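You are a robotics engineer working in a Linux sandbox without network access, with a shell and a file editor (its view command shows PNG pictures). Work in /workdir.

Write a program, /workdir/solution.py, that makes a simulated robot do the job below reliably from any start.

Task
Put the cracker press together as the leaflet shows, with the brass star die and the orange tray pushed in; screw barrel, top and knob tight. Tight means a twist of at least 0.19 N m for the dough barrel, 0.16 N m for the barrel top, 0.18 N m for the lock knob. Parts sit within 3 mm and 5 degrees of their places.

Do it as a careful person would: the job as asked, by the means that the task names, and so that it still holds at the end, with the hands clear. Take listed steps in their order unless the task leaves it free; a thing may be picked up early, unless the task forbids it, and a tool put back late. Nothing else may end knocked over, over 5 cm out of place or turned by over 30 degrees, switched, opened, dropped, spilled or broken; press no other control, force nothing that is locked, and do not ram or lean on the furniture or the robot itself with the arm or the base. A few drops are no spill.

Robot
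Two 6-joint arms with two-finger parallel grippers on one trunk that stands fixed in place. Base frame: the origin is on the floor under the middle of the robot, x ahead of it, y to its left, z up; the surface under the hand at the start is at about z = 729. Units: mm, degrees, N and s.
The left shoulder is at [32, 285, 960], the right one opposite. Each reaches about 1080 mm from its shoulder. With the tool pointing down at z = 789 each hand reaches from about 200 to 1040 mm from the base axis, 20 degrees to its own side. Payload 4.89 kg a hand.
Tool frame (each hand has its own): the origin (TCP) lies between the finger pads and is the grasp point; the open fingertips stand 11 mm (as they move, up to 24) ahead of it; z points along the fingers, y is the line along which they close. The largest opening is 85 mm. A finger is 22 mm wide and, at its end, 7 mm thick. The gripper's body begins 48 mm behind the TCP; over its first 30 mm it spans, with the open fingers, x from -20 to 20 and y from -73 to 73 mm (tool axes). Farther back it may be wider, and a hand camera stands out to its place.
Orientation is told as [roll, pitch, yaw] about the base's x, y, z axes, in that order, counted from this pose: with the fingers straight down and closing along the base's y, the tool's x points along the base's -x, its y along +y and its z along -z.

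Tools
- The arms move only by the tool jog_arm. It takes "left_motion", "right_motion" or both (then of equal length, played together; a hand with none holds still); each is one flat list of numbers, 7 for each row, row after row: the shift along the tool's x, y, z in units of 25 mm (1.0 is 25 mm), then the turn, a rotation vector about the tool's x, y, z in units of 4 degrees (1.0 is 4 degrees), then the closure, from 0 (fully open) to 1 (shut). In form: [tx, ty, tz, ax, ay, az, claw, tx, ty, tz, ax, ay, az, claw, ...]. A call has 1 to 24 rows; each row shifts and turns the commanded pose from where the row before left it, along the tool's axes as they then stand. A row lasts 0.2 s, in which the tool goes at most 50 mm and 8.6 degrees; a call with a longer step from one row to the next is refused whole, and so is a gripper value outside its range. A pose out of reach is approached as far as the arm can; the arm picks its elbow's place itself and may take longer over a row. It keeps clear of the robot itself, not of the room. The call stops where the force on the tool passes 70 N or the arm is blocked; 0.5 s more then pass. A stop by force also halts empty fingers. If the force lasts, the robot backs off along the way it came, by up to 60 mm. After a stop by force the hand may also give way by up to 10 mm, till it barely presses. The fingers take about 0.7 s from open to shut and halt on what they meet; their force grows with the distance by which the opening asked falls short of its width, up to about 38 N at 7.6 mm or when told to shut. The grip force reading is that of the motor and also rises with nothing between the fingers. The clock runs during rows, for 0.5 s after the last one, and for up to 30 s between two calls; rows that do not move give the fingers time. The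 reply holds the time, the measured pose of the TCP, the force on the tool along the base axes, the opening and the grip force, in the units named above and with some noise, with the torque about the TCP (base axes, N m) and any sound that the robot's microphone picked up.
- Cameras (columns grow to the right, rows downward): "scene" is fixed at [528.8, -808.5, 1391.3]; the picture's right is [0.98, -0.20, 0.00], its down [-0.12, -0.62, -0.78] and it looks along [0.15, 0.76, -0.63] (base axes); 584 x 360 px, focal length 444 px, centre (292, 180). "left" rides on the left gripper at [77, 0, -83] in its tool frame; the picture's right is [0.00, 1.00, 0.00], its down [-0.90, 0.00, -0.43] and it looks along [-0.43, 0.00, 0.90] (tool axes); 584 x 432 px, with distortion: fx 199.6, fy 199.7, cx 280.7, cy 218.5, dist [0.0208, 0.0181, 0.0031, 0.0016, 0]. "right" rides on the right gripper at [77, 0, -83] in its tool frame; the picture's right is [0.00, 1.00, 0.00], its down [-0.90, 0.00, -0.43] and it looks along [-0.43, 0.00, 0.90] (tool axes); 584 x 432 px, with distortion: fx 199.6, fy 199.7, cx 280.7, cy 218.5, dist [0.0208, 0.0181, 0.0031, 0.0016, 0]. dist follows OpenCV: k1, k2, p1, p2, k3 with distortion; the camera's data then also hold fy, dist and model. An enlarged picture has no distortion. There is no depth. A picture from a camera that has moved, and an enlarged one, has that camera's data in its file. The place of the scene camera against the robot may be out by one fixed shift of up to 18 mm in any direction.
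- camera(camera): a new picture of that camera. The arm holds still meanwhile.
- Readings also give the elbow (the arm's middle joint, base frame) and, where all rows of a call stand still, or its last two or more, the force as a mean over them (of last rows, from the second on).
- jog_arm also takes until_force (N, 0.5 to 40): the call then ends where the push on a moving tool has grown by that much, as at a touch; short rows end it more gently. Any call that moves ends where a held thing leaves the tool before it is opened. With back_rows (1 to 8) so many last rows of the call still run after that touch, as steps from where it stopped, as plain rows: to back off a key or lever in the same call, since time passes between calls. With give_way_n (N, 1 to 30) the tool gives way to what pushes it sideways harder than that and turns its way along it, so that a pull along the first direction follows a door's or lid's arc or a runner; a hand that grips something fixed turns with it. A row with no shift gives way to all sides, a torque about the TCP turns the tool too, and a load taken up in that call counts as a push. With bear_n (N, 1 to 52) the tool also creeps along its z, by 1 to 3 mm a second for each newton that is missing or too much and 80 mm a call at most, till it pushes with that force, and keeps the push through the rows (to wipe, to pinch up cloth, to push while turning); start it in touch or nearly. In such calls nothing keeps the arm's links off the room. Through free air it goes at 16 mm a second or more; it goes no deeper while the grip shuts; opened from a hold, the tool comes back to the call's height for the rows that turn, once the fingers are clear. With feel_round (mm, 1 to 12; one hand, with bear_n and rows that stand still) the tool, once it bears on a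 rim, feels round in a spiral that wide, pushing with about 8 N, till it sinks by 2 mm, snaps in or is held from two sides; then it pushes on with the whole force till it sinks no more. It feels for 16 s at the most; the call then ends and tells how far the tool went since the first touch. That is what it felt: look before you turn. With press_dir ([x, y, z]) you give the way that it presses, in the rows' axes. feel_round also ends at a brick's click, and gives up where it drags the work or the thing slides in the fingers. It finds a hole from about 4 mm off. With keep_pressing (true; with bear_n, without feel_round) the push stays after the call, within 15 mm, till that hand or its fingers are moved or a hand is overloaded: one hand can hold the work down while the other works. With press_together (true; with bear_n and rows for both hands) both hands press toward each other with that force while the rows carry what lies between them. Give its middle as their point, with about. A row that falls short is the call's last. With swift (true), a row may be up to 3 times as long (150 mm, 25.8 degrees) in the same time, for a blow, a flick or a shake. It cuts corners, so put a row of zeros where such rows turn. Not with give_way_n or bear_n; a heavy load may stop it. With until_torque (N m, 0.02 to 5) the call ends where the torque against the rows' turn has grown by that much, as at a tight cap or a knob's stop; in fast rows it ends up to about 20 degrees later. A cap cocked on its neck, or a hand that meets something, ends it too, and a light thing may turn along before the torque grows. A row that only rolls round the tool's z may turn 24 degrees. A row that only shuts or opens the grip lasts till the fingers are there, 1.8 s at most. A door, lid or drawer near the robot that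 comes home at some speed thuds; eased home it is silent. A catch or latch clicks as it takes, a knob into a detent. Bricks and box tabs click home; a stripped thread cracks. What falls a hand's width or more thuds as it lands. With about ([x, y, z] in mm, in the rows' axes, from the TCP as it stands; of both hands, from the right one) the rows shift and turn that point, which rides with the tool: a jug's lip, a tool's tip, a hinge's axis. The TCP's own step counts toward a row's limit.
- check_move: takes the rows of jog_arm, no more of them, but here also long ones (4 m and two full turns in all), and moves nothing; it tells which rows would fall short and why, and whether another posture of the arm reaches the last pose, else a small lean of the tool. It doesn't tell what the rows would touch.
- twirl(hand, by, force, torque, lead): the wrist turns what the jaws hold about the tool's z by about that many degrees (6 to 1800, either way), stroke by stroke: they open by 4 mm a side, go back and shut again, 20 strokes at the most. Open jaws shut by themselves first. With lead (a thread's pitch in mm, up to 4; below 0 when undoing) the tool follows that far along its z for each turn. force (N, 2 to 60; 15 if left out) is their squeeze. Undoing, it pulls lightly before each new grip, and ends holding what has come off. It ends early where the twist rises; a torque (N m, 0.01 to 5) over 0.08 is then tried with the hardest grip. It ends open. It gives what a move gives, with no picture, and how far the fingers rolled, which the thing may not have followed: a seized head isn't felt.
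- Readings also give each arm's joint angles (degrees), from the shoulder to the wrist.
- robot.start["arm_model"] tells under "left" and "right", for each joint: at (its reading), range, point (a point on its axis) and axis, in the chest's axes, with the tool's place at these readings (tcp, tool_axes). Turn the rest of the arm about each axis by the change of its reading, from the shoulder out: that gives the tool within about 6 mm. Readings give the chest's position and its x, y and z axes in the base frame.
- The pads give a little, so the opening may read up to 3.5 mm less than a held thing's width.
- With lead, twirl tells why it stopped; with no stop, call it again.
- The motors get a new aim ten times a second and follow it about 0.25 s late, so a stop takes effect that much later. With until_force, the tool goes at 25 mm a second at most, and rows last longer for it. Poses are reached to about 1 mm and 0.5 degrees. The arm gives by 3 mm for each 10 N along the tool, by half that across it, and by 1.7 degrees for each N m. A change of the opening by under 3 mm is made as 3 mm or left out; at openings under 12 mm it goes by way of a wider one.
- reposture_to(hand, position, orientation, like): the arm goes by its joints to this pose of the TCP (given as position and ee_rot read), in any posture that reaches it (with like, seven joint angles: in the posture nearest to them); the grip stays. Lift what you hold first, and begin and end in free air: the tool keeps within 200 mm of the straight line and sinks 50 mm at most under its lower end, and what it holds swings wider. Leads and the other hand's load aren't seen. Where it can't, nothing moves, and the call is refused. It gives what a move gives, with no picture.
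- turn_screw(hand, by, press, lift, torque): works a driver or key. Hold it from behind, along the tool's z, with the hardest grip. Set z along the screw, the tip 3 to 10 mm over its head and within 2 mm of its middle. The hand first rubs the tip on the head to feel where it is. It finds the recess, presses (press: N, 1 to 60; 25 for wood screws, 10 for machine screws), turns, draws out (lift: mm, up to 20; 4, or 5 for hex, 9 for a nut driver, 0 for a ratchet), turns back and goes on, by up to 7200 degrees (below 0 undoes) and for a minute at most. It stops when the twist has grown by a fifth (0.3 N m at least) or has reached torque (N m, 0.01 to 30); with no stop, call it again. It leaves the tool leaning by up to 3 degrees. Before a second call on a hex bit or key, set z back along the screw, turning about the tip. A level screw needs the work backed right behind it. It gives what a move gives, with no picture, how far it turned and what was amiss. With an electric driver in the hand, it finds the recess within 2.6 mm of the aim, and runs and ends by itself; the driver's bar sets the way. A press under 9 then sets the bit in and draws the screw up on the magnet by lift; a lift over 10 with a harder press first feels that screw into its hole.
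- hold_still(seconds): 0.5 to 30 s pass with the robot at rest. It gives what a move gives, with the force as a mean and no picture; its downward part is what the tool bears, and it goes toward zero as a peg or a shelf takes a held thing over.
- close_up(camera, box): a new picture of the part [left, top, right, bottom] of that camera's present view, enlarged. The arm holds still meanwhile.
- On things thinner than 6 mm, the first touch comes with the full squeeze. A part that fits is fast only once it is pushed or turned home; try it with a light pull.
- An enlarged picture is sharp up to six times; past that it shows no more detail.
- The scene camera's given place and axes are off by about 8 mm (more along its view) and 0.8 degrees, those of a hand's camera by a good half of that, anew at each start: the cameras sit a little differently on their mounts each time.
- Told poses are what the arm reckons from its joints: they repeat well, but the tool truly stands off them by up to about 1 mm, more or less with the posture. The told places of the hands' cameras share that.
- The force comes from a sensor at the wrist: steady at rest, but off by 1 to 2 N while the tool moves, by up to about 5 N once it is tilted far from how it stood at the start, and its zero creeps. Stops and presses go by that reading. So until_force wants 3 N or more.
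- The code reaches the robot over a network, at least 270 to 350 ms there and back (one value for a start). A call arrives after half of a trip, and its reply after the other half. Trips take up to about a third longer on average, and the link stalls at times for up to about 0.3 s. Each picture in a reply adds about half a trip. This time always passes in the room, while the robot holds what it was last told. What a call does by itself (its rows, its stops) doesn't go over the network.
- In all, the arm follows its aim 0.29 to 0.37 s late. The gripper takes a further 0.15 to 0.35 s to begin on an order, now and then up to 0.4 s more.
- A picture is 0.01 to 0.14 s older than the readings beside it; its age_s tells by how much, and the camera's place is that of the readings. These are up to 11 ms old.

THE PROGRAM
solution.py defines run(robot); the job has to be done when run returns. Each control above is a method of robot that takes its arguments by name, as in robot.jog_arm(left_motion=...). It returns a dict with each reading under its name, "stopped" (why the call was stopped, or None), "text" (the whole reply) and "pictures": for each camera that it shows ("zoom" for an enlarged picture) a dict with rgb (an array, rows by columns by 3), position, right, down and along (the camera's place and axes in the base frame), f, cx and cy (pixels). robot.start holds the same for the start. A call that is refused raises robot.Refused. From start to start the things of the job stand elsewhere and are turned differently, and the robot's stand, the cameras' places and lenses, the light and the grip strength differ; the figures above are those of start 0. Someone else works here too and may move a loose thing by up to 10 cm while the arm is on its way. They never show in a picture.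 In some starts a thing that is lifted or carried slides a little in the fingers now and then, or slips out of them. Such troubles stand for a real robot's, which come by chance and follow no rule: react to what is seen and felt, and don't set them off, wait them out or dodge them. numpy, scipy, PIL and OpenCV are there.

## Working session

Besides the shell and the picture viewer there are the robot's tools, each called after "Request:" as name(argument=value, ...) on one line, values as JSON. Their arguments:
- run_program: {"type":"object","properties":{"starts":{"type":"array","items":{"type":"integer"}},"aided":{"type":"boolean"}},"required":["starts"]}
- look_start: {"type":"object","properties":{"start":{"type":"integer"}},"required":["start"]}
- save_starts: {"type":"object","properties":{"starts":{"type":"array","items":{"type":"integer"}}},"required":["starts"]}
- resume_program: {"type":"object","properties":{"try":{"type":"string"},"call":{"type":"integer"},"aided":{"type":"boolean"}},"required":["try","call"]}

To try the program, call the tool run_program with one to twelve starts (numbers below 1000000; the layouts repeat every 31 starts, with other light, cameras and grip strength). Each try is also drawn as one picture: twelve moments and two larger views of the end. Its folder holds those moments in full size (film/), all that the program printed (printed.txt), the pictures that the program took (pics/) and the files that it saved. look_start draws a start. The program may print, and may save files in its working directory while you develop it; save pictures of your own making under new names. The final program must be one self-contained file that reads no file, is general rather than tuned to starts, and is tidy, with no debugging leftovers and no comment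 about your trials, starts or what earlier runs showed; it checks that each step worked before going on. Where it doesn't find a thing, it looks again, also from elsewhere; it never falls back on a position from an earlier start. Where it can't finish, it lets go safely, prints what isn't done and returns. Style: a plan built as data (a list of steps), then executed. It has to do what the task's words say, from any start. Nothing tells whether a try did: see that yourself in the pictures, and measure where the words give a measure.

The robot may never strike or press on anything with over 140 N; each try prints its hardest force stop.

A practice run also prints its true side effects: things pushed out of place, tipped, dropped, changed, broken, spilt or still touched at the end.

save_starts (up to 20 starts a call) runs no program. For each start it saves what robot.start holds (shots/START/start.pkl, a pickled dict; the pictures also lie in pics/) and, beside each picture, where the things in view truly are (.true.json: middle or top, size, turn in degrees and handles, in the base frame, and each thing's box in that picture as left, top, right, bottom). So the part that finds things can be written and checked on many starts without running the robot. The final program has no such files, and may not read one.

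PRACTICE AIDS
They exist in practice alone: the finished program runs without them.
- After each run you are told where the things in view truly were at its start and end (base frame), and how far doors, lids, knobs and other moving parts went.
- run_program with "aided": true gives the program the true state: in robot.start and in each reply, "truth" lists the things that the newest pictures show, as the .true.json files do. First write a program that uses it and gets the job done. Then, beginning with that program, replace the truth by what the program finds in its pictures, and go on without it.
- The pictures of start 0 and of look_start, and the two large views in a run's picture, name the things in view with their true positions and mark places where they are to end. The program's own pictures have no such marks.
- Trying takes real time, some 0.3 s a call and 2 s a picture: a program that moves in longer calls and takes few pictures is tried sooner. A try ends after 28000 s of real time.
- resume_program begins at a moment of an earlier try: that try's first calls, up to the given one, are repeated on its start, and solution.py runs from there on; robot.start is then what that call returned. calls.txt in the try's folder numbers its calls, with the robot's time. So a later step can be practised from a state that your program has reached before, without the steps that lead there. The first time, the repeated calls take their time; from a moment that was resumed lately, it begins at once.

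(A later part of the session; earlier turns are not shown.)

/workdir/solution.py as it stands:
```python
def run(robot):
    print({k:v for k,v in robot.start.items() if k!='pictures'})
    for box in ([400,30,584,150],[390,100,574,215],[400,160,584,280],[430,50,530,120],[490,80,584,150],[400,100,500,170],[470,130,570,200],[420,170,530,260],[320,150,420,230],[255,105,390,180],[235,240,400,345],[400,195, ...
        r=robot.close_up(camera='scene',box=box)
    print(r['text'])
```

View /workdir/tmp/a.png

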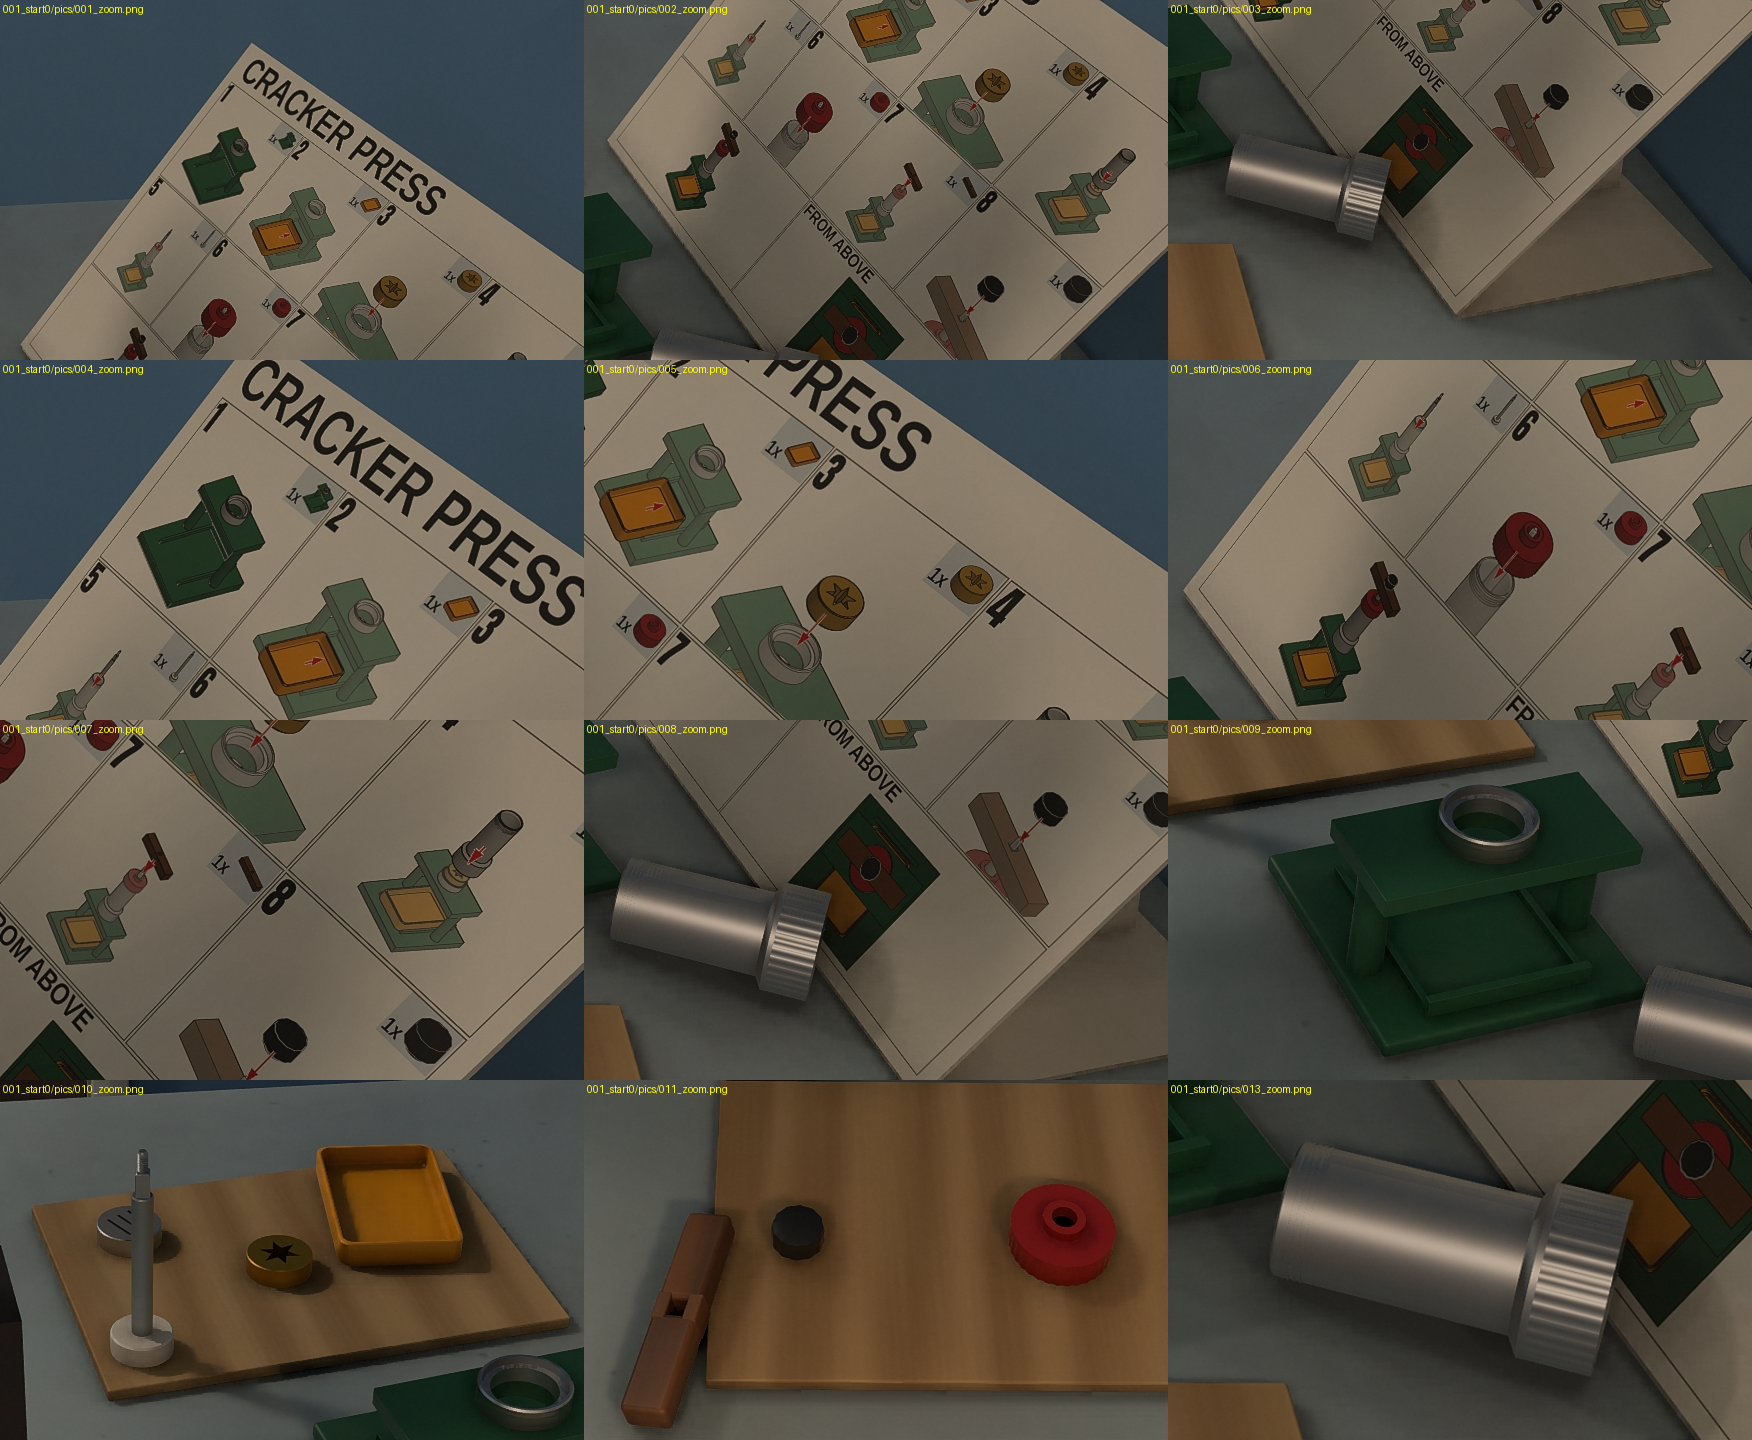

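View /workdir/tmp/b.png

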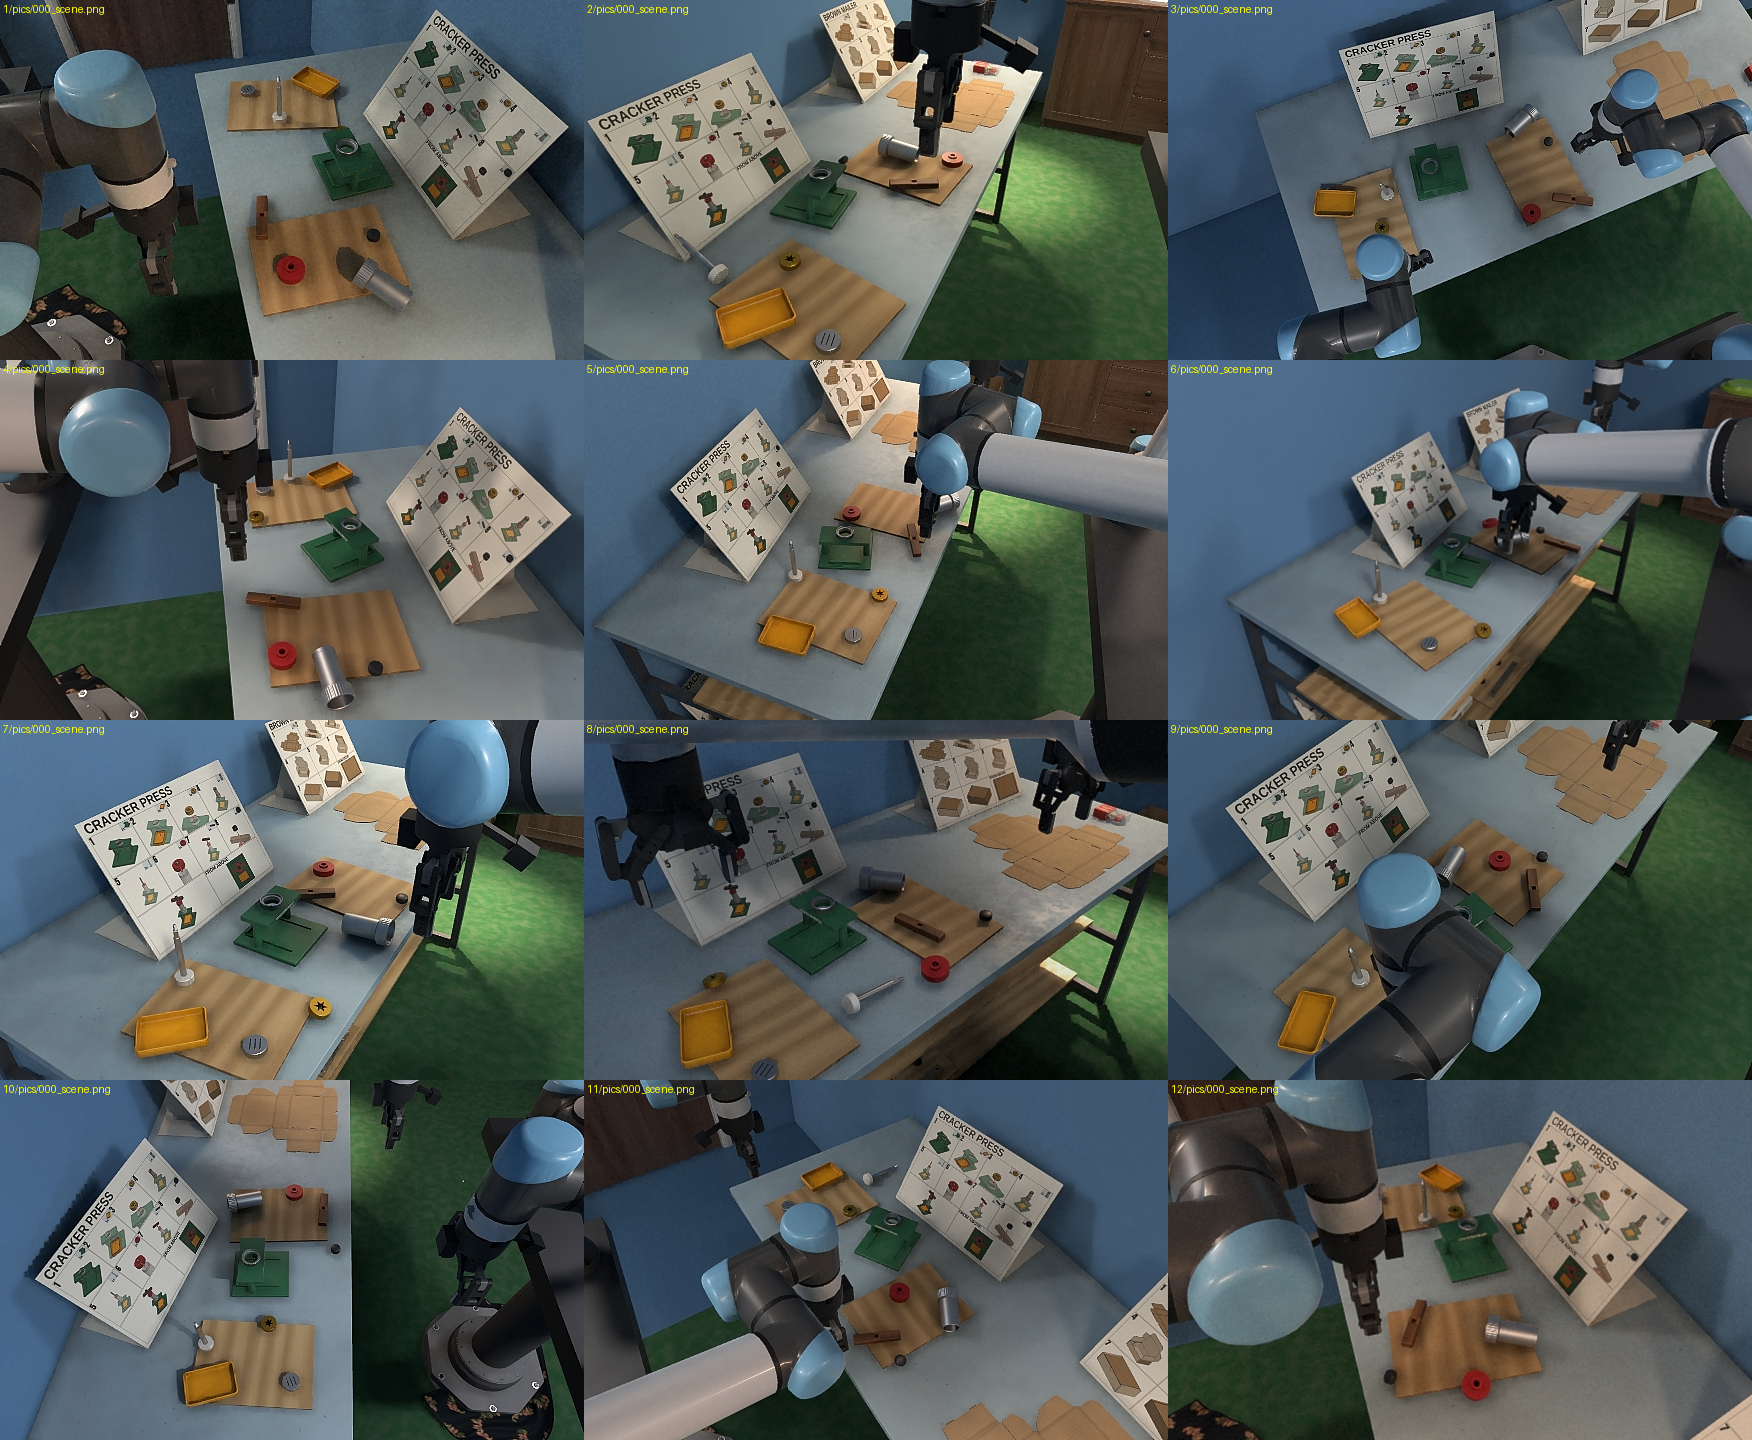

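```bash
cd /workdir; cat shots/0/pics/000_scene.true.json | head -c 1500; echo; cat > tools/tab.py <<'EOF'
import json,glob,pickle,os
import numpy as np
def truth(s):
    d={}
    for f in glob.glob(f'shots/{s}/pics/*.true.json'):
        for t in json.load(open(f))['things']:
            n=t['name']
            if n=='press parts board': n+=str(t['centre'][1]>0)+str(t['centre'][1])
            d[n]=t
    return d
if __name__=='__main__':
    S=sorted(int(x) for x in os.listdir('shots'))
    for n in ['press stand','catch tray','star die','ribbon die','plunger','plunger handle','dough barrel','barrel top','lock knob','press parts']:
        print(n)
        for s in S:
            for k,t in truth(s).items():
                if k==n or (n=='press parts' and k.startswith(n)): print('  ',s,t['centre'],t.get('size'),t.get('yaw'),t.get('tilt'),t.get('foot_top_z'))
    names=set()
    for s in S:
        names|=set(truth(s))
        st=pickle.load(open(f'shots/{s}/start.pkl','rb'))
        print(s,st['left_position'],st['left_ee_rot'],st['right_position'],st['right_ee_rot'],st['chest position'],st['pictures']['scene']['position'],st['pictures']['scene']['f'],st['pictures']['left']['f'])
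    print([n for n in names if 'board' not in n])
EOF
python3 tools/tab.py
```

```text
{"time_s": 0.0, "things": [{"name": "press stand", "centre": [869.0, -90.0, 775.0], "size": [140.0, 150.0, 92.0], "yaw": -174.0, "tilt": 0, "foot_top_z": [729.0, 821.0], "box": [327, 162, 411, 225]}, {"name": "catch tray", "centre": [896.0, 174.0, 746.0], "size": [76.0, 116.0, 18.0], "yaw": 172.0, "tilt": 0, "foot_top_z": [737.0, 755.0], "box": [328, 116, 362, 144]}, {"name": "star die", "centre": [814.0, 128.0, 743.0], "size": [40.0, 40.0, 13.0], "yaw": 93.0, "tilt": 0, "foot_top_z": [737.0, 750.0], "box": [312, 137, 327, 149]}, {"name": "plunger", "centre": [716.0, 64.0, 802.0], "size": [36.0, 36.0, 131.0], "yaw": 79.0, "tilt": 0, "foot_top_z": [737.0, 868.0], "box": [281, 117, 295, 167]}, {"name": "plunger handle", "centre": [583.0, -343.0, 742.0], "size": [116.0, 24.0, 16.0], "yaw": 64.0, "tilt": 12, "foot_top_z": [729.0, 755.0], "box": [243, 279, 276, 342]}, {"name": "dough barrel", "centre": [969.0, -214.0, 754.0], "size": [56.0, 56.0, 100.0], "yaw": -131.0, "tilt": 94, "foot_top_z": [712.0, 796.0], "box": [408, 205, 464, 240]}, {"name": "barrel top", "centre": [786.0, -337.0, 748.0], "size": [54.0, 54.0, 22.0], "yaw": 152.0, "tilt": 0, "foot_top_z": [737.0, 759.0], "box": [356, 270, 387, 300]}, {"name": "lock knob", "centre": [651.0, -308.0, 745.0], "size": [28.0, 28.0, 17.0], "yaw": 147.0, "tilt": 0, "foot_top_z": [737.0, 754.0], "box": [287, 276, 303, 293]}, {"name": "ribbon die", "centre": [732.0, 178.0, 743.0], "size": [40.0, 40.0, 13.0], "yaw": -62.0, "tilt": 0, "
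press stand
   0 [869.0, -90.0, 775.0] [140.0, 150.0, 92.0] -174.0 0 [729.0, 821.0]
   1 [917.0, 94.0, 769.0] [140.0, 150.0, 92.0] 97.0 0 [723.0, 815.0]
   2 [888.0, -53.0, 781.0] [140.0, 150.0, 92.0] 89.0 0 [735.0, 827.0]
   3 [828.0, 33.0, 786.0] [140.0, 150.0, 92.0] -9.0 0 [740.0, 832.0]
   4 [838.0, 83.0, 774.0] [140.0, 150.0, 92.0] -69.0 0 [728.0, 820.0]
   5 [800.0, -126.0, 774.0] [140.0, 150.0, 92.0] 13.0 0 [728.0, 820.0]
   6 [806.0, -87.0, 770.0] [140.0, 150.0, 92.0] -86.0 0 [724.0, 816.0]
   7 [889.0, -59.0, 779.0] [140.0, 150.0, 92.0] -90.0 0 [733.0, 825.0]
   8 [837.0, 236.0, 771.0] [140.0, 150.0, 92.0] -169.0 0 [725.0, 817.0]
   9 [734.0, -44.0, 768.0] [140.0, 150.0, 92.0] -100.0 0 [722.0, 814.0]
   10 [883.0, 32.0, 776.0] [140.0, 150.0, 92.0] -88.0 0 [730.0, 822.0]
   11 [846.0, 122.0, 782.0] [140.0, 150.0, 92.0] -57.0 0 [736.0, 828.0]
   12 [860.0, 200.0, 777.0] [140.0, 150.0, 92.0] 3.0 0 [731.0, 823.0]
   13 [821.0, 63.0, 775.0] [140.0, 150.0, 92.0] -80.0 0 [729.0, 821.0]
   14 [749.0, -15.0, 782.0] [140.0, 150.0, 92.0] 165.0 0 [736.0, 828.0]
   15 [795.0, -99.0, 769.0] [140.0, 150.0, 92.0] -96.0 0 [723.0, 815.0]
catch tray
   0 [896.0, 174.0, 746.0] [76.0, 116.0, 18.0] 172.0 0 [737.0, 755.0]
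   1 [903.0, 424.0, 740.0] [76.0, 116.0, 18.0] -140.0 0 [731.0, 749.0]
   2 [838.0, 278.0, 752.0] [76.0, 116.0, 18.0] -44.0 0 [743.0, 761.0]
   3 [852.0, 342.0, 757.0] [76.0, 116.0, 18.0] 155.0 0 [748.0, 766.0]
   4 [870.0, 397.0, 745.0] [76.0, 116.0, 18.0] 118.0 0 [736.0, 754.0]
   5 [840.0, 196.0, 744.0] [76.0, 116.0, 18.0] -92.0 9 [728.0, 760.0]
   6 [913.0, 239.0, 739.0] [76.0, 116.0, 18.0] 68.0 8 [724.0, 754.0]
   7 [905.0, 258.0, 750.0] [76.0, 116.0, 18.0] -47.0 0 [741.0, 759.0]
   8 [721.0, 505.0, 742.0] [76.0, 116.0, 18.0] -105.0 0 [733.0, 751.0]
   9 [859.0, 290.0, 739.0] [76.0, 116.0, 18.0] -153.0 0 [730.0, 748.0]
   10 [976.0, 331.0, 747.0] [76.0, 116.0, 18.0] 106.0 0 [738.0, 756.0]
   11 [795.0, 453.0, 753.0] [76.0, 116.0, 18.0] -82.0 0 [744.0, 762.0]
   12 [866.0, 521.0, 748.0] [76.0, 116.0, 18.0] 29.0 0 [739.0, 757.0]
   13 [838.0, 389.0, 746.0] [76.0, 116.0, 18.0] 61.0 0 [737.0, 755.0]
   14 [912.0, 297.0, 753.0] [76.0, 116.0, 18.0] -103.0 0 [744.0, 762.0]
   15 [919.0, 135.0, 740.0] [76.0, 116.0, 18.0] 94.0 0 [731.0, 749.0]
star die
   0 [814.0, 128.0, 743.0] [40.0, 40.0, 13.0] 93.0 0 [737.0, 750.0]
   1 [927.0, 223.0, 729.0] [40.0, 40.0, 13.0] 23.0 0 [723.0, 736.0]
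   2 [848.0, 141.0, 749.0] [40.0, 40.0, 13.0] 36.0 0 [743.0, 756.0]
   3 [736.0, 241.0, 754.0] [40.0, 40.0, 13.0] -99.0 0 [748.0, 761.0]
   4 [645.0, 236.0, 742.0] [40.0, 40.0, 13.0] 64.0 0 [736.0, 749.0]
   5 [667.0, 19.0, 743.0] [40.0, 40.0, 13.0] 49.0 0 [736.0, 749.0]
   6 [616.0, 122.0, 738.0] [40.0, 40.0, 13.0] 53.0 22 [722.0, 753.0]
   7 [719.0, 89.0, 744.0] [40.0, 40.0, 13.0] -30.0 15 [730.0, 757.0]
   8 [835.0, 452.0, 738.0] [40.0, 40.0, 13.0] -178.0 23 [723.0, 752.0]
   9 [731.0, 166.0, 737.0] [40.0, 40.0, 13.0] 158.0 0 [730.0, 743.0]
   10 [853.0, 180.0, 745.0] [40.0, 40.0, 13.0] 49.0 0 [738.0, 751.0]
   11 [806.0, 281.0, 750.0] [40.0, 40.0, 13.0] 33.0 0 [744.0, 757.0]
   12 [866.0, 361.0, 745.0] [40.0, 40.0, 13.0] 128.0 0 [739.0, 752.0]
   13 [760.0, 190.0, 743.0] [40.0, 40.0, 13.0] -131.0 0 [737.0, 750.0]
   14 [750.0, 109.0, 750.0] [40.0, 40.0, 13.0] 4.0 0 [744.0, 757.0]
   15 [757.0, 20.0, 737.0] [40.0, 40.0, 13.0] -177.0 0 [731.0, 744.0]
ribbon die
   0 [732.0, 178.0, 743.0] [40.0, 40.0, 13.0] -62.0 0 [737.0, 750.0]
   1 [717.0, 422.0, 737.0] [40.0, 40.0, 13.0] -73.0 0 [731.0, 744.0]
   2 [708.0, 282.0, 749.0] [40.0, 40.0, 13.0] -83.0 0 [743.0, 756.0]
   3 [676.0, 313.0, 754.0] [40.0, 40.0, 13.0] -68.0 0 [748.0, 761.0]
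   4 [673.0, 354.0, 742.0] [40.0, 40.0, 13.0] -62.0 0 [736.0, 749.0]
   5 [694.0, 156.0, 743.0] [40.0, 40.0, 13.0] -74.0 0 [736.0, 749.0]
   6 [704.0, 229.0, 739.0] [40.0, 40.0, 13.0] -81.0 0 [732.0, 745.0]
   7 [769.0, 215.0, 747.0] [40.0, 40.0, 13.0] -59.0 0 [741.0, 754.0]
   8 [599.0, 458.0, 739.0] [40.0, 40.0, 13.0] -58.0 0 [733.0, 746.0]
   9 [741.0, 237.0, 737.0] [40.0, 40.0, 13.0] -65.0 0 [730.0, 743.0]
   10 [793.0, 321.0, 745.0] [40.0, 40.0, 13.0] -67.0 0 [738.0, 751.0]
   11 [651.0, 385.0, 750.0] [40.0, 40.0, 13.0] -58.0 0 [744.0, 757.0]
   12 [670.0, 473.0, 745.0] [40.0, 40.0, 13.0] -65.0 0 [739.0, 752.0]
   13 [739.0, 327.0, 743.0] [40.0, 40.0, 13.0] -53.0 0 [737.0, 750.0]
   14 [736.0, 244.0, 750.0] [40.0, 40.0, 13.0] -62.0 0 [744.0, 757.0]
   15 [707.0, 157.0, 737.0] [40.0, 40.0, 13.0] -69.0 0 [731.0, 744.0]
plunger
   0 [716.0, 64.0, 802.0] [36.0, 36.0, 131.0] 79.0 0 [737.0, 868.0]
   1 [783.0, 300.0, 796.0] [36.0, 36.0, 131.0] 82.0 0 [731.0, 862.0]
   2 [1006.0, 199.0, 769.0] [36.0, 36.0, 131.0] 149.0 75 [733.0, 804.0]
   3 [822.0, 193.0, 813.0] [36.0, 36.0, 131.0] 101.0 0 [748.0, 879.0]
   4 [753.0, 402.0, 801.0] [36.0, 36.0, 131.0] -121.0 0 [736.0, 867.0]
   5 [895.0, 13.0, 802.0] [36.0, 36.0, 131.0] 101.0 0 [736.0, 867.0]
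   6 [911.0, 149.0, 798.0] [36.0, 36.0, 131.0] 105.0 0 [732.0, 863.0]
   7 [976.0, 147.0, 806.0] [36.0, 36.0, 131.0] -48.0 0 [741.0, 872.0]
   8 [646.0, 222.0, 736.0] [36.0, 36.0, 131.0] 1.0 97 [704.0, 768.0]
   9 [849.0, 161.0, 796.0] [36.0, 36.0, 131.0] -176.0 0 [730.0, 861.0]
   10 [1001.0, 235.0, 804.0] [36.0, 36.0, 131.0] -127.0 0 [738.0, 869.0]
   11 [973.0, 384.0, 747.0] [36.0, 36.0, 131.0] -75.0 97 [715.0, 780.0]
   12 [783.0, 352.0, 804.0] [36.0, 36.0, 131.0] -152.0 0 [739.0, 870.0]
   13 [1044.0, 418.0, 741.0] [36.0, 36.0, 131.0] 91.0 97 [708.0, 773.0]
   14 [809.0, 168.0, 809.0] [36.0, 36.0, 131.0] -87.0 0 [744.0, 875.0]
   15 [904.0, 17.0, 796.0] [36.0, 36.0, 131.0] -111.0 0 [731.0, 862.0]
plunger handle
   0 [583.0, -343.0, 742.0] [116.0, 24.0, 16.0] 64.0 12 [729.0, 755.0]
   1 [694.0, -6.0, 737.0] [116.0, 24.0, 16.0] 82.0 6 [723.0, 752.0]
   2 [694.0, -184.0, 751.0] [116.0, 24.0, 16.0] 21.0 0 [743.0, 759.0]
   3 [605.0, -295.0, 756.0] [116.0, 24.0, 16.0] 60.0 0 [748.0, 764.0]
   4 [662.0, -54.0, 744.0] [116.0, 24.0, 16.0] 164.0 0 [736.0, 752.0]
   5 [628.0, -206.0, 743.0] [116.0, 24.0, 16.0] 112.0 7 [728.0, 758.0]
   6 [582.0, -344.0, 740.0] [116.0, 24.0, 16.0] 178.0 0 [732.0, 748.0]
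   7 [905.0, -215.0, 749.0] [116.0, 24.0, 16.0] -146.0 0 [741.0, 757.0]
   8 [744.0, 46.0, 741.0] [116.0, 24.0, 16.0] 16.0 0 [733.0, 749.0]
   9 [697.0, -249.0, 738.0] [116.0, 24.0, 16.0] -51.0 0 [730.0, 746.0]
   10 [714.0, -188.0, 746.0] [116.0, 24.0, 16.0] -94.0 0 [738.0, 754.0]
   11 [670.0, -134.0, 752.0] [116.0, 24.0, 16.0] -22.0 0 [744.0, 760.0]
   12 [689.0, 25.0, 747.0] [116.0, 24.0, 16.0] 63.0 0 [739.0, 755.0]
   13 [763.0, -144.0, 745.0] [116.0, 24.0, 16.0] 87.0 0 [737.0, 753.0]
   14 [623.0, -249.0, 752.0] [116.0, 24.0, 16.0] -110.0 0 [744.0, 760.0]
   15 [648.0, -339.0, 739.0] [116.0, 24.0, 16.0] 14.0 0 [731.0, 747.0]
dough barrel
   0 [969.0, -214.0, 754.0] [56.0, 56.0, 100.0] -131.0 94 [712.0, 796.0]
   1 [889.0, -215.0, 753.0] [56.0, 56.0, 100.0] -96.0 100 [711.0, 795.0]
   2 [763.0, -300.0, 769.0] [56.0, 56.0, 100.0] 173.0 94 [737.0, 800.0]
   3 [876.0, -252.0, 769.0] [56.0, 56.0, 100.0] -118.0 89 [739.0, 799.0]
   4 [748.0, -255.0, 757.0] [56.0, 56.0, 100.0] -83.0 88 [728.0, 787.0]
   5 [580.0, -371.0, 758.0] [56.0, 56.0, 100.0] -135.0 88 [728.0, 788.0]
   6 [725.0, -274.0, 758.0] [56.0, 56.0, 100.0] 48.0 94 [726.0, 790.0]
   7 [733.0, -148.0, 759.0] [56.0, 56.0, 100.0] 85.0 94 [716.0, 801.0]
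   8 [922.0, 14.0, 754.0] [56.0, 56.0, 100.0] 41.0 88 [725.0, 784.0]
   9 [887.0, -174.0, 752.0] [56.0, 56.0, 100.0] -164.0 90 [724.0, 780.0]
   10 [947.0, -202.0, 764.0] [56.0, 56.0, 100.0] -162.0 94 [732.0, 796.0]
   11 [861.0, -160.0, 769.0] [56.0, 56.0, 100.0] 175.0 95 [732.0, 806.0]
   12 [868.0, -61.0, 765.0] [56.0, 56.0, 100.0] -24.0 95 [733.0, 797.0]
   13 [950.0, -173.0, 761.0] [56.0, 56.0, 100.0] 18.0 98 [726.0, 796.0]
   14 [847.0, -308.0, 765.0] [56.0, 56.0, 100.0] 99.0 90 [732.0, 798.0]
   15 [835.0, -350.0, 757.0] [56.0, 56.0, 100.0] 165.0 94 [725.0, 788.0]
barrel top
   0 [786.0, -337.0, 748.0] [54.0, 54.0, 22.0] 152.0 0 [737.0, 759.0]
   1 [730.0, -144.0, 742.0] [54.0, 54.0, 22.0] -122.0 0 [731.0, 753.0]
   2 [629.0, -322.0, 754.0] [54.0, 54.0, 22.0] 54.0 0 [743.0, 765.0]
   3 [612.0, -168.0, 759.0] [54.0, 54.0, 22.0] -108.0 0 [748.0, 770.0]
   4 [666.0, -192.0, 747.0] [54.0, 54.0, 22.0] 8.0 0 [736.0, 758.0]
   5 [831.0, -270.0, 747.0] [54.0, 54.0, 22.0] 88.0 0 [736.0, 758.0]
   6 [839.0, -355.0, 743.0] [54.0, 54.0, 22.0] 22.0 17 [721.0, 764.0]
   7 [931.0, -331.0, 752.0] [54.0, 54.0, 22.0] 80.0 0 [741.0, 763.0]
   8 [630.0, 100.0, 740.0] [54.0, 54.0, 22.0] -87.0 11 [723.0, 757.0]
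   9 [809.0, -271.0, 741.0] [54.0, 54.0, 22.0] 56.0 0 [730.0, 752.0]
   10 [802.0, -252.0, 749.0] [54.0, 54.0, 22.0] 88.0 0 [738.0, 760.0]
   11 [785.0, -46.0, 755.0] [54.0, 54.0, 22.0] -76.0 0 [744.0, 766.0]
   12 [771.0, -146.0, 748.0] [54.0, 54.0, 22.0] 113.0 13 [729.0, 767.0]
   13 [875.0, -102.0, 748.0] [54.0, 54.0, 22.0] -56.0 0 [737.0, 759.0]
   14 [758.0, -322.0, 755.0] [54.0, 54.0, 22.0] 132.0 0 [744.0, 766.0]
   15 [890.0, -239.0, 741.0] [54.0, 54.0, 22.0] 34.0 15 [722.0, 759.0]
lock knob
   0 [651.0, -308.0, 745.0] [28.0, 28.0, 17.0] 147.0 0 [737.0, 754.0]
   1 [909.0, -96.0, 739.0] [28.0, 28.0, 17.0] -22.0 0 [731.0, 748.0]
   2 [893.0, -237.0, 747.0] [28.0, 28.0, 17.0] 113.0 41 [728.0, 767.0]
   3 [791.0, -304.0, 756.0] [28.0, 28.0, 17.0] -9.0 0 [748.0, 765.0]
   4 [833.0, -242.0, 744.0] [28.0, 28.0, 17.0] 94.0 0 [736.0, 753.0]
   5 [598.0, -303.0, 745.0] [28.0, 28.0, 17.0] -120.0 0 [736.0, 753.0]
   6 [673.0, -392.0, 741.0] [28.0, 28.0, 17.0] -96.0 0 [732.0, 749.0]
   7 [712.0, -296.0, 749.0] [28.0, 28.0, 17.0] -50.0 0 [741.0, 758.0]
   8 [695.0, -97.0, 741.0] [28.0, 28.0, 17.0] -39.0 0 [733.0, 750.0]
   9 [735.0, -346.0, 739.0] [28.0, 28.0, 17.0] -65.0 0 [730.0, 747.0]
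   10 [681.0, -51.0, 739.0] [28.0, 28.0, 17.0] -131.0 0 [730.0, 747.0]
   11 [690.0, -213.0, 748.0] [28.0, 28.0, 17.0] -33.0 44 [729.0, 768.0]
   12 [621.0, -86.0, 744.0] [28.0, 28.0, 17.0] 126.0 46 [724.0, 764.0]
   13 [848.0, -200.0, 745.0] [28.0, 28.0, 17.0] 52.0 0 [737.0, 754.0]
   14 [604.0, -156.0, 752.0] [28.0, 28.0, 17.0] -140.0 0 [744.0, 761.0]
   15 [722.0, -240.0, 739.0] [28.0, 28.0, 17.0] -127.0 0 [731.0, 748.0]
press parts
   0 [747.0, -311.0, 733.0] [200.0, 280.0, 8.0] -102.0 0 [729.0, 737.0]
   0 [824.0, 138.0, 733.0] [200.0, 280.0, 8.0] -87.0 0 [729.0, 737.0]
   1 [799.0, 364.0, 727.0] [200.0, 280.0, 8.0] -98.0 0 [723.0, 731.0]
   1 [802.0, -116.0, 727.0] [200.0, 280.0, 8.0] -88.0 0 [723.0, 731.0]
   2 [735.0, -265.0, 739.0] [200.0, 280.0, 8.0] -103.0 0 [735.0, 743.0]
   2 [779.0, 211.0, 739.0] [200.0, 280.0, 8.0] -108.0 0 [735.0, 743.0]
   3 [726.0, -237.0, 744.0] [200.0, 280.0, 8.0] -87.0 0 [740.0, 748.0]
   3 [764.0, 264.0, 744.0] [200.0, 280.0, 8.0] -93.0 0 [740.0, 748.0]
   4 [779.0, -148.0, 732.0] [200.0, 280.0, 8.0] -90.0 0 [728.0, 736.0]
   4 [765.0, 315.0, 732.0] [200.0, 280.0, 8.0] -87.0 0 [728.0, 736.0]
   5 [728.0, -329.0, 732.0] [200.0, 280.0, 8.0] -97.0 0 [728.0, 736.0]
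   5 [776.0, 98.0, 732.0] [200.0, 280.0, 8.0] -99.0 0 [728.0, 736.0]
   6 [778.0, 160.0, 728.0] [200.0, 280.0, 8.0] -106.0 0 [724.0, 732.0]
   6 [702.0, -303.0, 728.0] [200.0, 280.0, 8.0] -101.0 0 [724.0, 732.0]
   7 [864.0, 180.0, 737.0] [200.0, 280.0, 8.0] -84.0 0 [733.0, 741.0]
   7 [837.0, -294.0, 737.0] [200.0, 280.0, 8.0] -95.0 0 [733.0, 741.0]
   8 [694.0, 425.0, 729.0] [200.0, 280.0, 8.0] -83.0 0 [725.0, 733.0]
   8 [775.0, 10.0, 729.0] [200.0, 280.0, 8.0] -80.0 0 [725.0, 733.0]
   9 [831.0, 192.0, 726.0] [200.0, 280.0, 8.0] -90.0 0 [722.0, 730.0]
   9 [812.0, -252.0, 726.0] [200.0, 280.0, 8.0] -94.0 0 [722.0, 730.0]
   10 [846.0, -176.0, 734.0] [200.0, 280.0, 8.0] -87.0 0 [730.0, 738.0]
   11 [746.0, 352.0, 740.0] [200.0, 280.0, 8.0] -83.0 0 [736.0, 744.0]
   11 [777.0, -98.0, 740.0] [200.0, 280.0, 8.0] -86.0 0 [736.0, 744.0]
   12 [760.0, 428.0, 735.0] [200.0, 280.0, 8.0] -90.0 0 [731.0, 739.0]
   12 [771.0, -35.0, 735.0] [200.0, 280.0, 8.0] -94.0 0 [731.0, 739.0]
   13 [822.0, -186.0, 733.0] [200.0, 280.0, 8.0] -79.0 0 [729.0, 737.0]
   13 [837.0, 303.0, 733.0] [200.0, 280.0, 8.0] -78.0 0 [729.0, 737.0]
   14 [720.0, -222.0, 740.0] [200.0, 280.0, 8.0] -92.0 0 [736.0, 744.0]
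   14 [829.0, 204.0, 740.0] [200.0, 280.0, 8.0] -87.0 0 [736.0, 744.0]
   15 [794.0, 106.0, 727.0] [200.0, 280.0, 8.0] -94.0 0 [723.0, 731.0]
   15 [751.0, -305.0, 727.0] [200.0, 280.0, 8.0] -100.0 0 [723.0, 731.0]
0 [598.9, 169.4, 1046.0] [0.0, -0.1, -0.1] [526.6, -432.8, 1015.6] [0.0, 0.0, 0.0] [-0.0, 0.1, 960.1] [ 528.8 -808.5 1391.3] 443.7 199.6
1 [689.1, 369.1, 1051.1] [0.0, 0.1, 0.0] [544.7, -243.9, 989.5] [-0.1, 0.2, 0.0] [-0.2, 0.1, 959.9] [ 651.6 -582.2 1515.9] 471.5 199.6
2 [580.8, 196.5, 1098.0] [0.0, 0.0, 0.0] [605.2, -429.1, 1035.6] [0.0, 0.1, 0.0] [0.0, -0.0, 960.0] [ 505.7  696.7 1346.6] 458.2 199.6
3 [558.4, 205.3, 1056.5] [0.0, 0.0, 0.1] [670.7, -326.9, 1035.7] [0.0, -0.1, 0.0] [0.1, 0.0, 960.1] [ 402.5  115.5 2154. ] 494.5 199.6
4 [667.1, 376.7, 1084.0] [0.0, 0.0, 0.0] [611.0, -189.3, 1057.3] [0.0, 0.0, 0.0] [-0.1, -0.0, 960.2] [ 624.4 -666.2 1449.7] 445.7 199.6
5 [555.1, 76.3, 1061.9] [0.0, 0.0, 0.0] [517.8, -395.4, 1059.4] [0.0, 0.0, 0.0] [0.1, -0.0, 960.1] [ 470.5  815.5 1652.8] 494.5 199.6
6 [548.5, 116.2, 1024.0] [0.0, 0.0, 0.0] [542.8, -433.6, 1075.4] [0.0, 0.0, 0.0] [-0.0, 0.0, 960.1] [ 224.9  938.2 1564.1] 494.5 199.6
7 [551.3, 100.8, 1021.4] [0.0, 0.0, 0.0] [601.1, -396.0, 1096.2] [0.0, -0.1, 0.0] [0.0, -0.2, 960.1] [ 441.8  640.1 1377. ] 494.5 199.6
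8 [624.2, 493.4, 1070.6] [0.0, 0.0, -0.1] [554.3, -84.7, 1023.4] [0.0, 0.0, 0.0] [0.0, 0.2, 959.9] [ 107.5  586.2 1362.8] 494.5 199.6
9 [625.7, 210.7, 990.8] [0.0, 0.0, 0.0] [646.3, -402.8, 1053.9] [0.0, -0.1, 0.0] [0.1, 0.1, 960.1] [ 407.6  371.6 1619.4] 477.9 199.6
10 [516.4, 217.2, 1062.5] [0.0, 0.1, 0.0] [573.1, -217.3, 1006.1] [0.0, 0.0, 0.0] [-0.0, 0.0, 960.1] [ 786.6  558.2 1625.9] 388.1 199.6
11 [550.9, 296.1, 1029.4] [0.0, 0.0, 0.0] [517.5, -215.7, 1034.7] [0.0, 0.0, 0.0] [0.1, 0.0, 960.1] [ 396.  -653.3 1805.8] 494.5 199.6
12 [585.4, 408.1, 993.8] [0.1, 0.0, -0.1] [612.4, -136.3, 1027.3] [0.0, 0.0, -0.1] [-0.0, 0.0, 959.8] [ 622.6 -517.7 1471.1] 433.4 199.6
13 [600.1, 272.1, 990.3] [0.0, 0.0, 0.0] [618.2, -197.9, 993.9] [0.0, 0.1, -0.1] [-0.1, -0.1, 960.0] [ 660.3 -606.7 1436.9] 494.5 199.6
14 [546.1, 127.2, 1065.2] [0.0, 0.0, 0.0] [653.9, -399.0, 1076.7] [0.1, 0.0, 0.1] [0.0, -0.1, 959.9] [ 513.   605.2 1553. ] 494.5 199.6
15 [642.2, 77.4, 1012.5] [0.0, 0.0, 0.0] [644.5, -486.1, 1075.2] [0.0, 0.0, 0.0] [0.2, 0.2, 960.1] [ 317.2  896.9 1377. ] 494.5 199.6
['ribbon die', 'brown mailer left wall top', 'dough barrel', 'lock knob', 'catch tray', 'brown mailer left inner wall', 'barrel top', 'plunger', 'brown mailer left outer wall', 'plunger handle', 'brown mailer left front ear', 'brown mailer left back ear', 'press stand', 'star die']
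```

View /workdir/runs/001_start0/film.png

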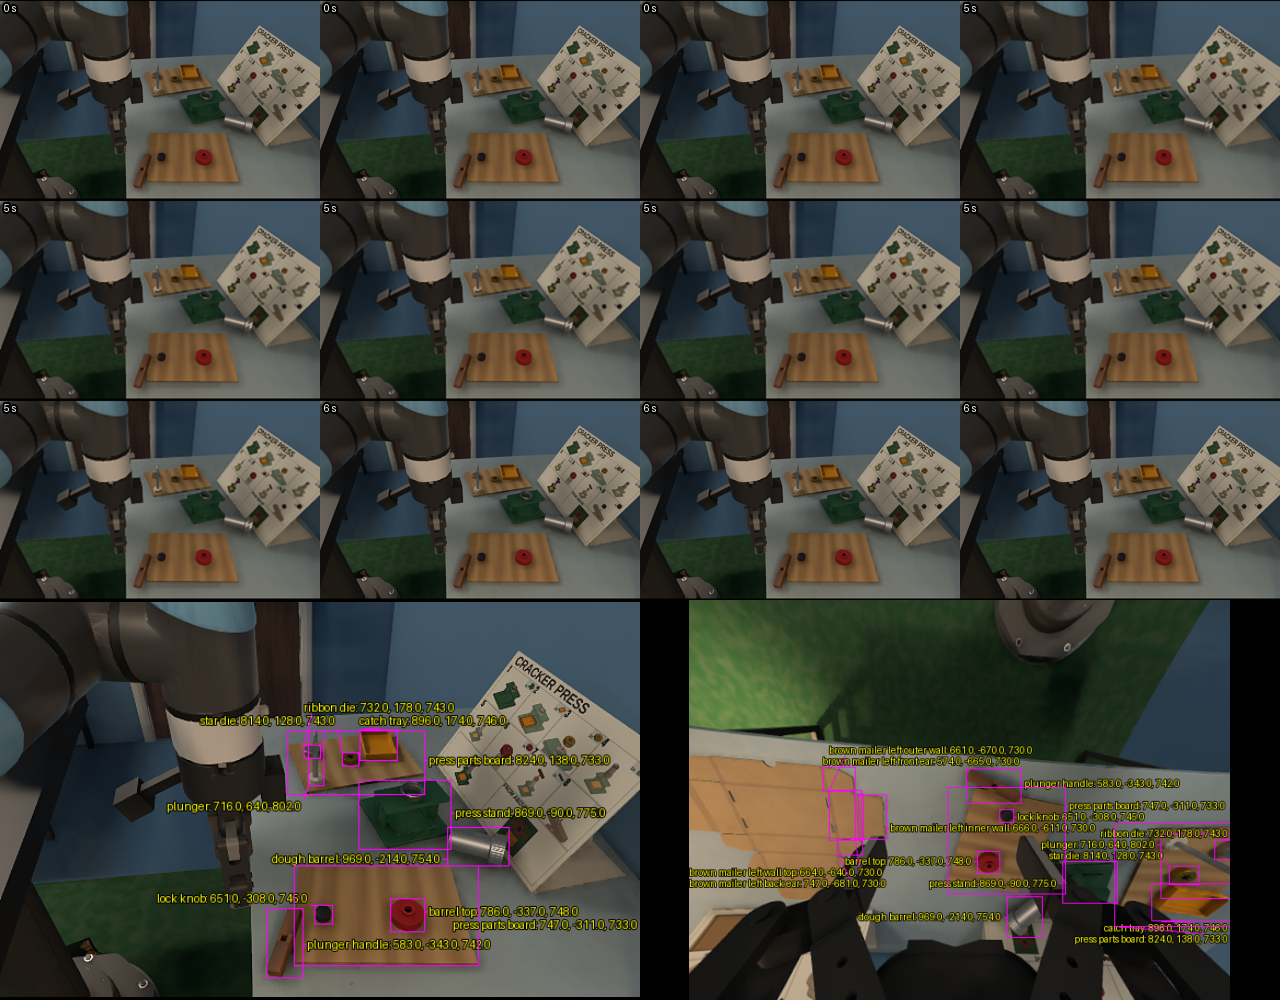

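```bash
cd /workdir; mkdir -p dev; cat > dev/lib0.py <<'EOF'
import time, pickle
import numpy as np, cv2
from scipy.spatial.transform import Rotation as Rot
R0=np.diag([-1.,1,-1])
def unit(v): v=np.asarray(v,float); return v/np.linalg.norm(v)
def rot(axis,deg): return Rot.from_rotvec(unit(axis)*np.radians(deg)).as_matrix()
X,Y,Z=np.eye(3)
def down(yaw): return rot(Z,yaw)@R0
CAMP=np.array([77.,0,-83]); CAMR=np.array([[0,1,0],[-.9026,0,-.4305],[-.4305,0,.9026]]).T
class Bot:
    def __init__(s,robot):
        s.r=robot; s.last=robot.start; s.claw={h:max(0,1-robot.start[h+'_width']/85) for h in('left','right')}; s.log=[]
    def pose(s,h):
        return np.array(s.last[h+'_position']),Rot.from_euler('xyz',s.last[h+'_ee_rot'],degrees=True).as_matrix()@R0
    def call(s,name,**k):
        r=getattr(s.r,name)(**k)
        if 'left_position' in r: s.last=r
        return r
    def show(s,h,tag=''):
        r=s.last
        extra=[l for l in r['text'].split('\n') if not l.startswith(('left_','right_','chest','clock'))]
        print(tag,r['clock'],r[h+'_position'],r[h+'_ee_rot'],'F',r[h+'_ft_force'],'T',r[h+'_torque'],'w',r[h+'_width'],r[h+'_grasp_force'],r['stopped'],extra)
    def move(s,h,p,R=None,step=35,ang=7,**k):
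        p0,Ra=s.pose(h); R=Ra if R is None else R
        rv=Rot.from_matrix(Ra.T@R).as_rotvec(degrees=True); d=np.asarray(p)-p0
        n=int(max(1,np.ceil(np.linalg.norm(d)/step),np.ceil(np.linalg.norm(rv)/ang)))
        rows=[];Rc=Ra
        for i in range(n):
            rows.append([*(Rc.T@d/n/25),*(rv/n/4),s.claw[h]]); Rc=Rc@Rot.from_rotvec(rv/n,degrees=True).as_matrix()
        for i in range(0,n,24):
            r=s.call('jog_arm',**{h+'_motion':[float(x) for row in rows[i:i+24] for x in row]},**k)
            if r['stopped']: break
        return r
    def rows(s,h,rows,**k):
        return s.call('jog_arm',**{h+'_motion':[float(x) for row in rows for x in [*(np.array(row[:3])/25),*(np.array(row[3:6])/4),s.claw[h]]]},**k)
    def grip(s,h,w):
        s.claw[h]=float(np.clip(1-w/85,0,1)); return s.rows(h,[[0]*6])
    def viewpose(s,target,dist,R,off=12):
        a=np.radians(off); d=CAMR@np.array([0,-np.sin(a),np.cos(a)])
        return np.asarray(target)-R@(CAMP+d*dist)
    def zoom(s,h,target,z):
        p,R=s.pose(h); c=CAMR.T@(R.T@(np.asarray(target)-p)-CAMP)
        u=280.7+199.6*c[0]/c[2]; v=218.5+199.6*c[1]/c[2]
        w,hh=292/z,216/z
        u=np.clip(u,w,584-w); v=np.clip(v,hh,432-hh)
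        r=s.call('close_up',camera=h,box=[int(u-w),int(v-hh),int(u+w),int(v+hh)])
        s.log.append(dict(h=h,pic=dict(r['pictures']['zoom']),p=p,R=R,truth=r.get('truth'),q=s.last[h+'_joint angles'],w=s.last[h+'_width']))
        return r
    def save(s): pickle.dump(s.log,open('log.pkl','wb'))
def T(r,name): return next(t for t in r['truth'] if t['name']==name)
EOF
cat > dev/e1.py <<'EOF'
def run(robot):
    b=Bot(robot); h='right'
    st=np.array(T(robot.start,'press stand')['centre'])
    t=time.time(); r=b.move('left',[450,450,1050],down(0)); print(time.time()-t,r.keys(),r['pictures'].keys() if 'pictures' in r else None, type(r), type(r['pictures'])); print(r['text'])
    for i in range(3):
        b.rows('left',[[0]*6]); b.show('left')
    for i in range(5):
        b.rows('left',[[0.3,0,0,0,0,0]]); b.show('left')
    r=robot.check_move(left_motion=[-30,0,0,0,0,0,0]); print(r)
    for yaw,tilt,dist in [(0,0,300),(80,0,300),(160,0,260),(80,35,250),(0,40,250),(0,65,250),(-70,30,250),(-110,0,300),(0,-13,220)]:
        R=down(yaw)@rot(Y,-tilt)
        p=b.viewpose(st,dist,R)
        t=time.time(); b.move(h,p,R); b.show(h,str(p.round(1))); t1=time.time()
        r=b.zoom(h,st,2.4); print(t1-t,time.time()-t1,b.last[h+'_joint angles'])
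    print(r.keys(),r['text'])
    b.save()
EOF
cat dev/lib0.py dev/e1.py > solution.py
```

```text
(no output)
```

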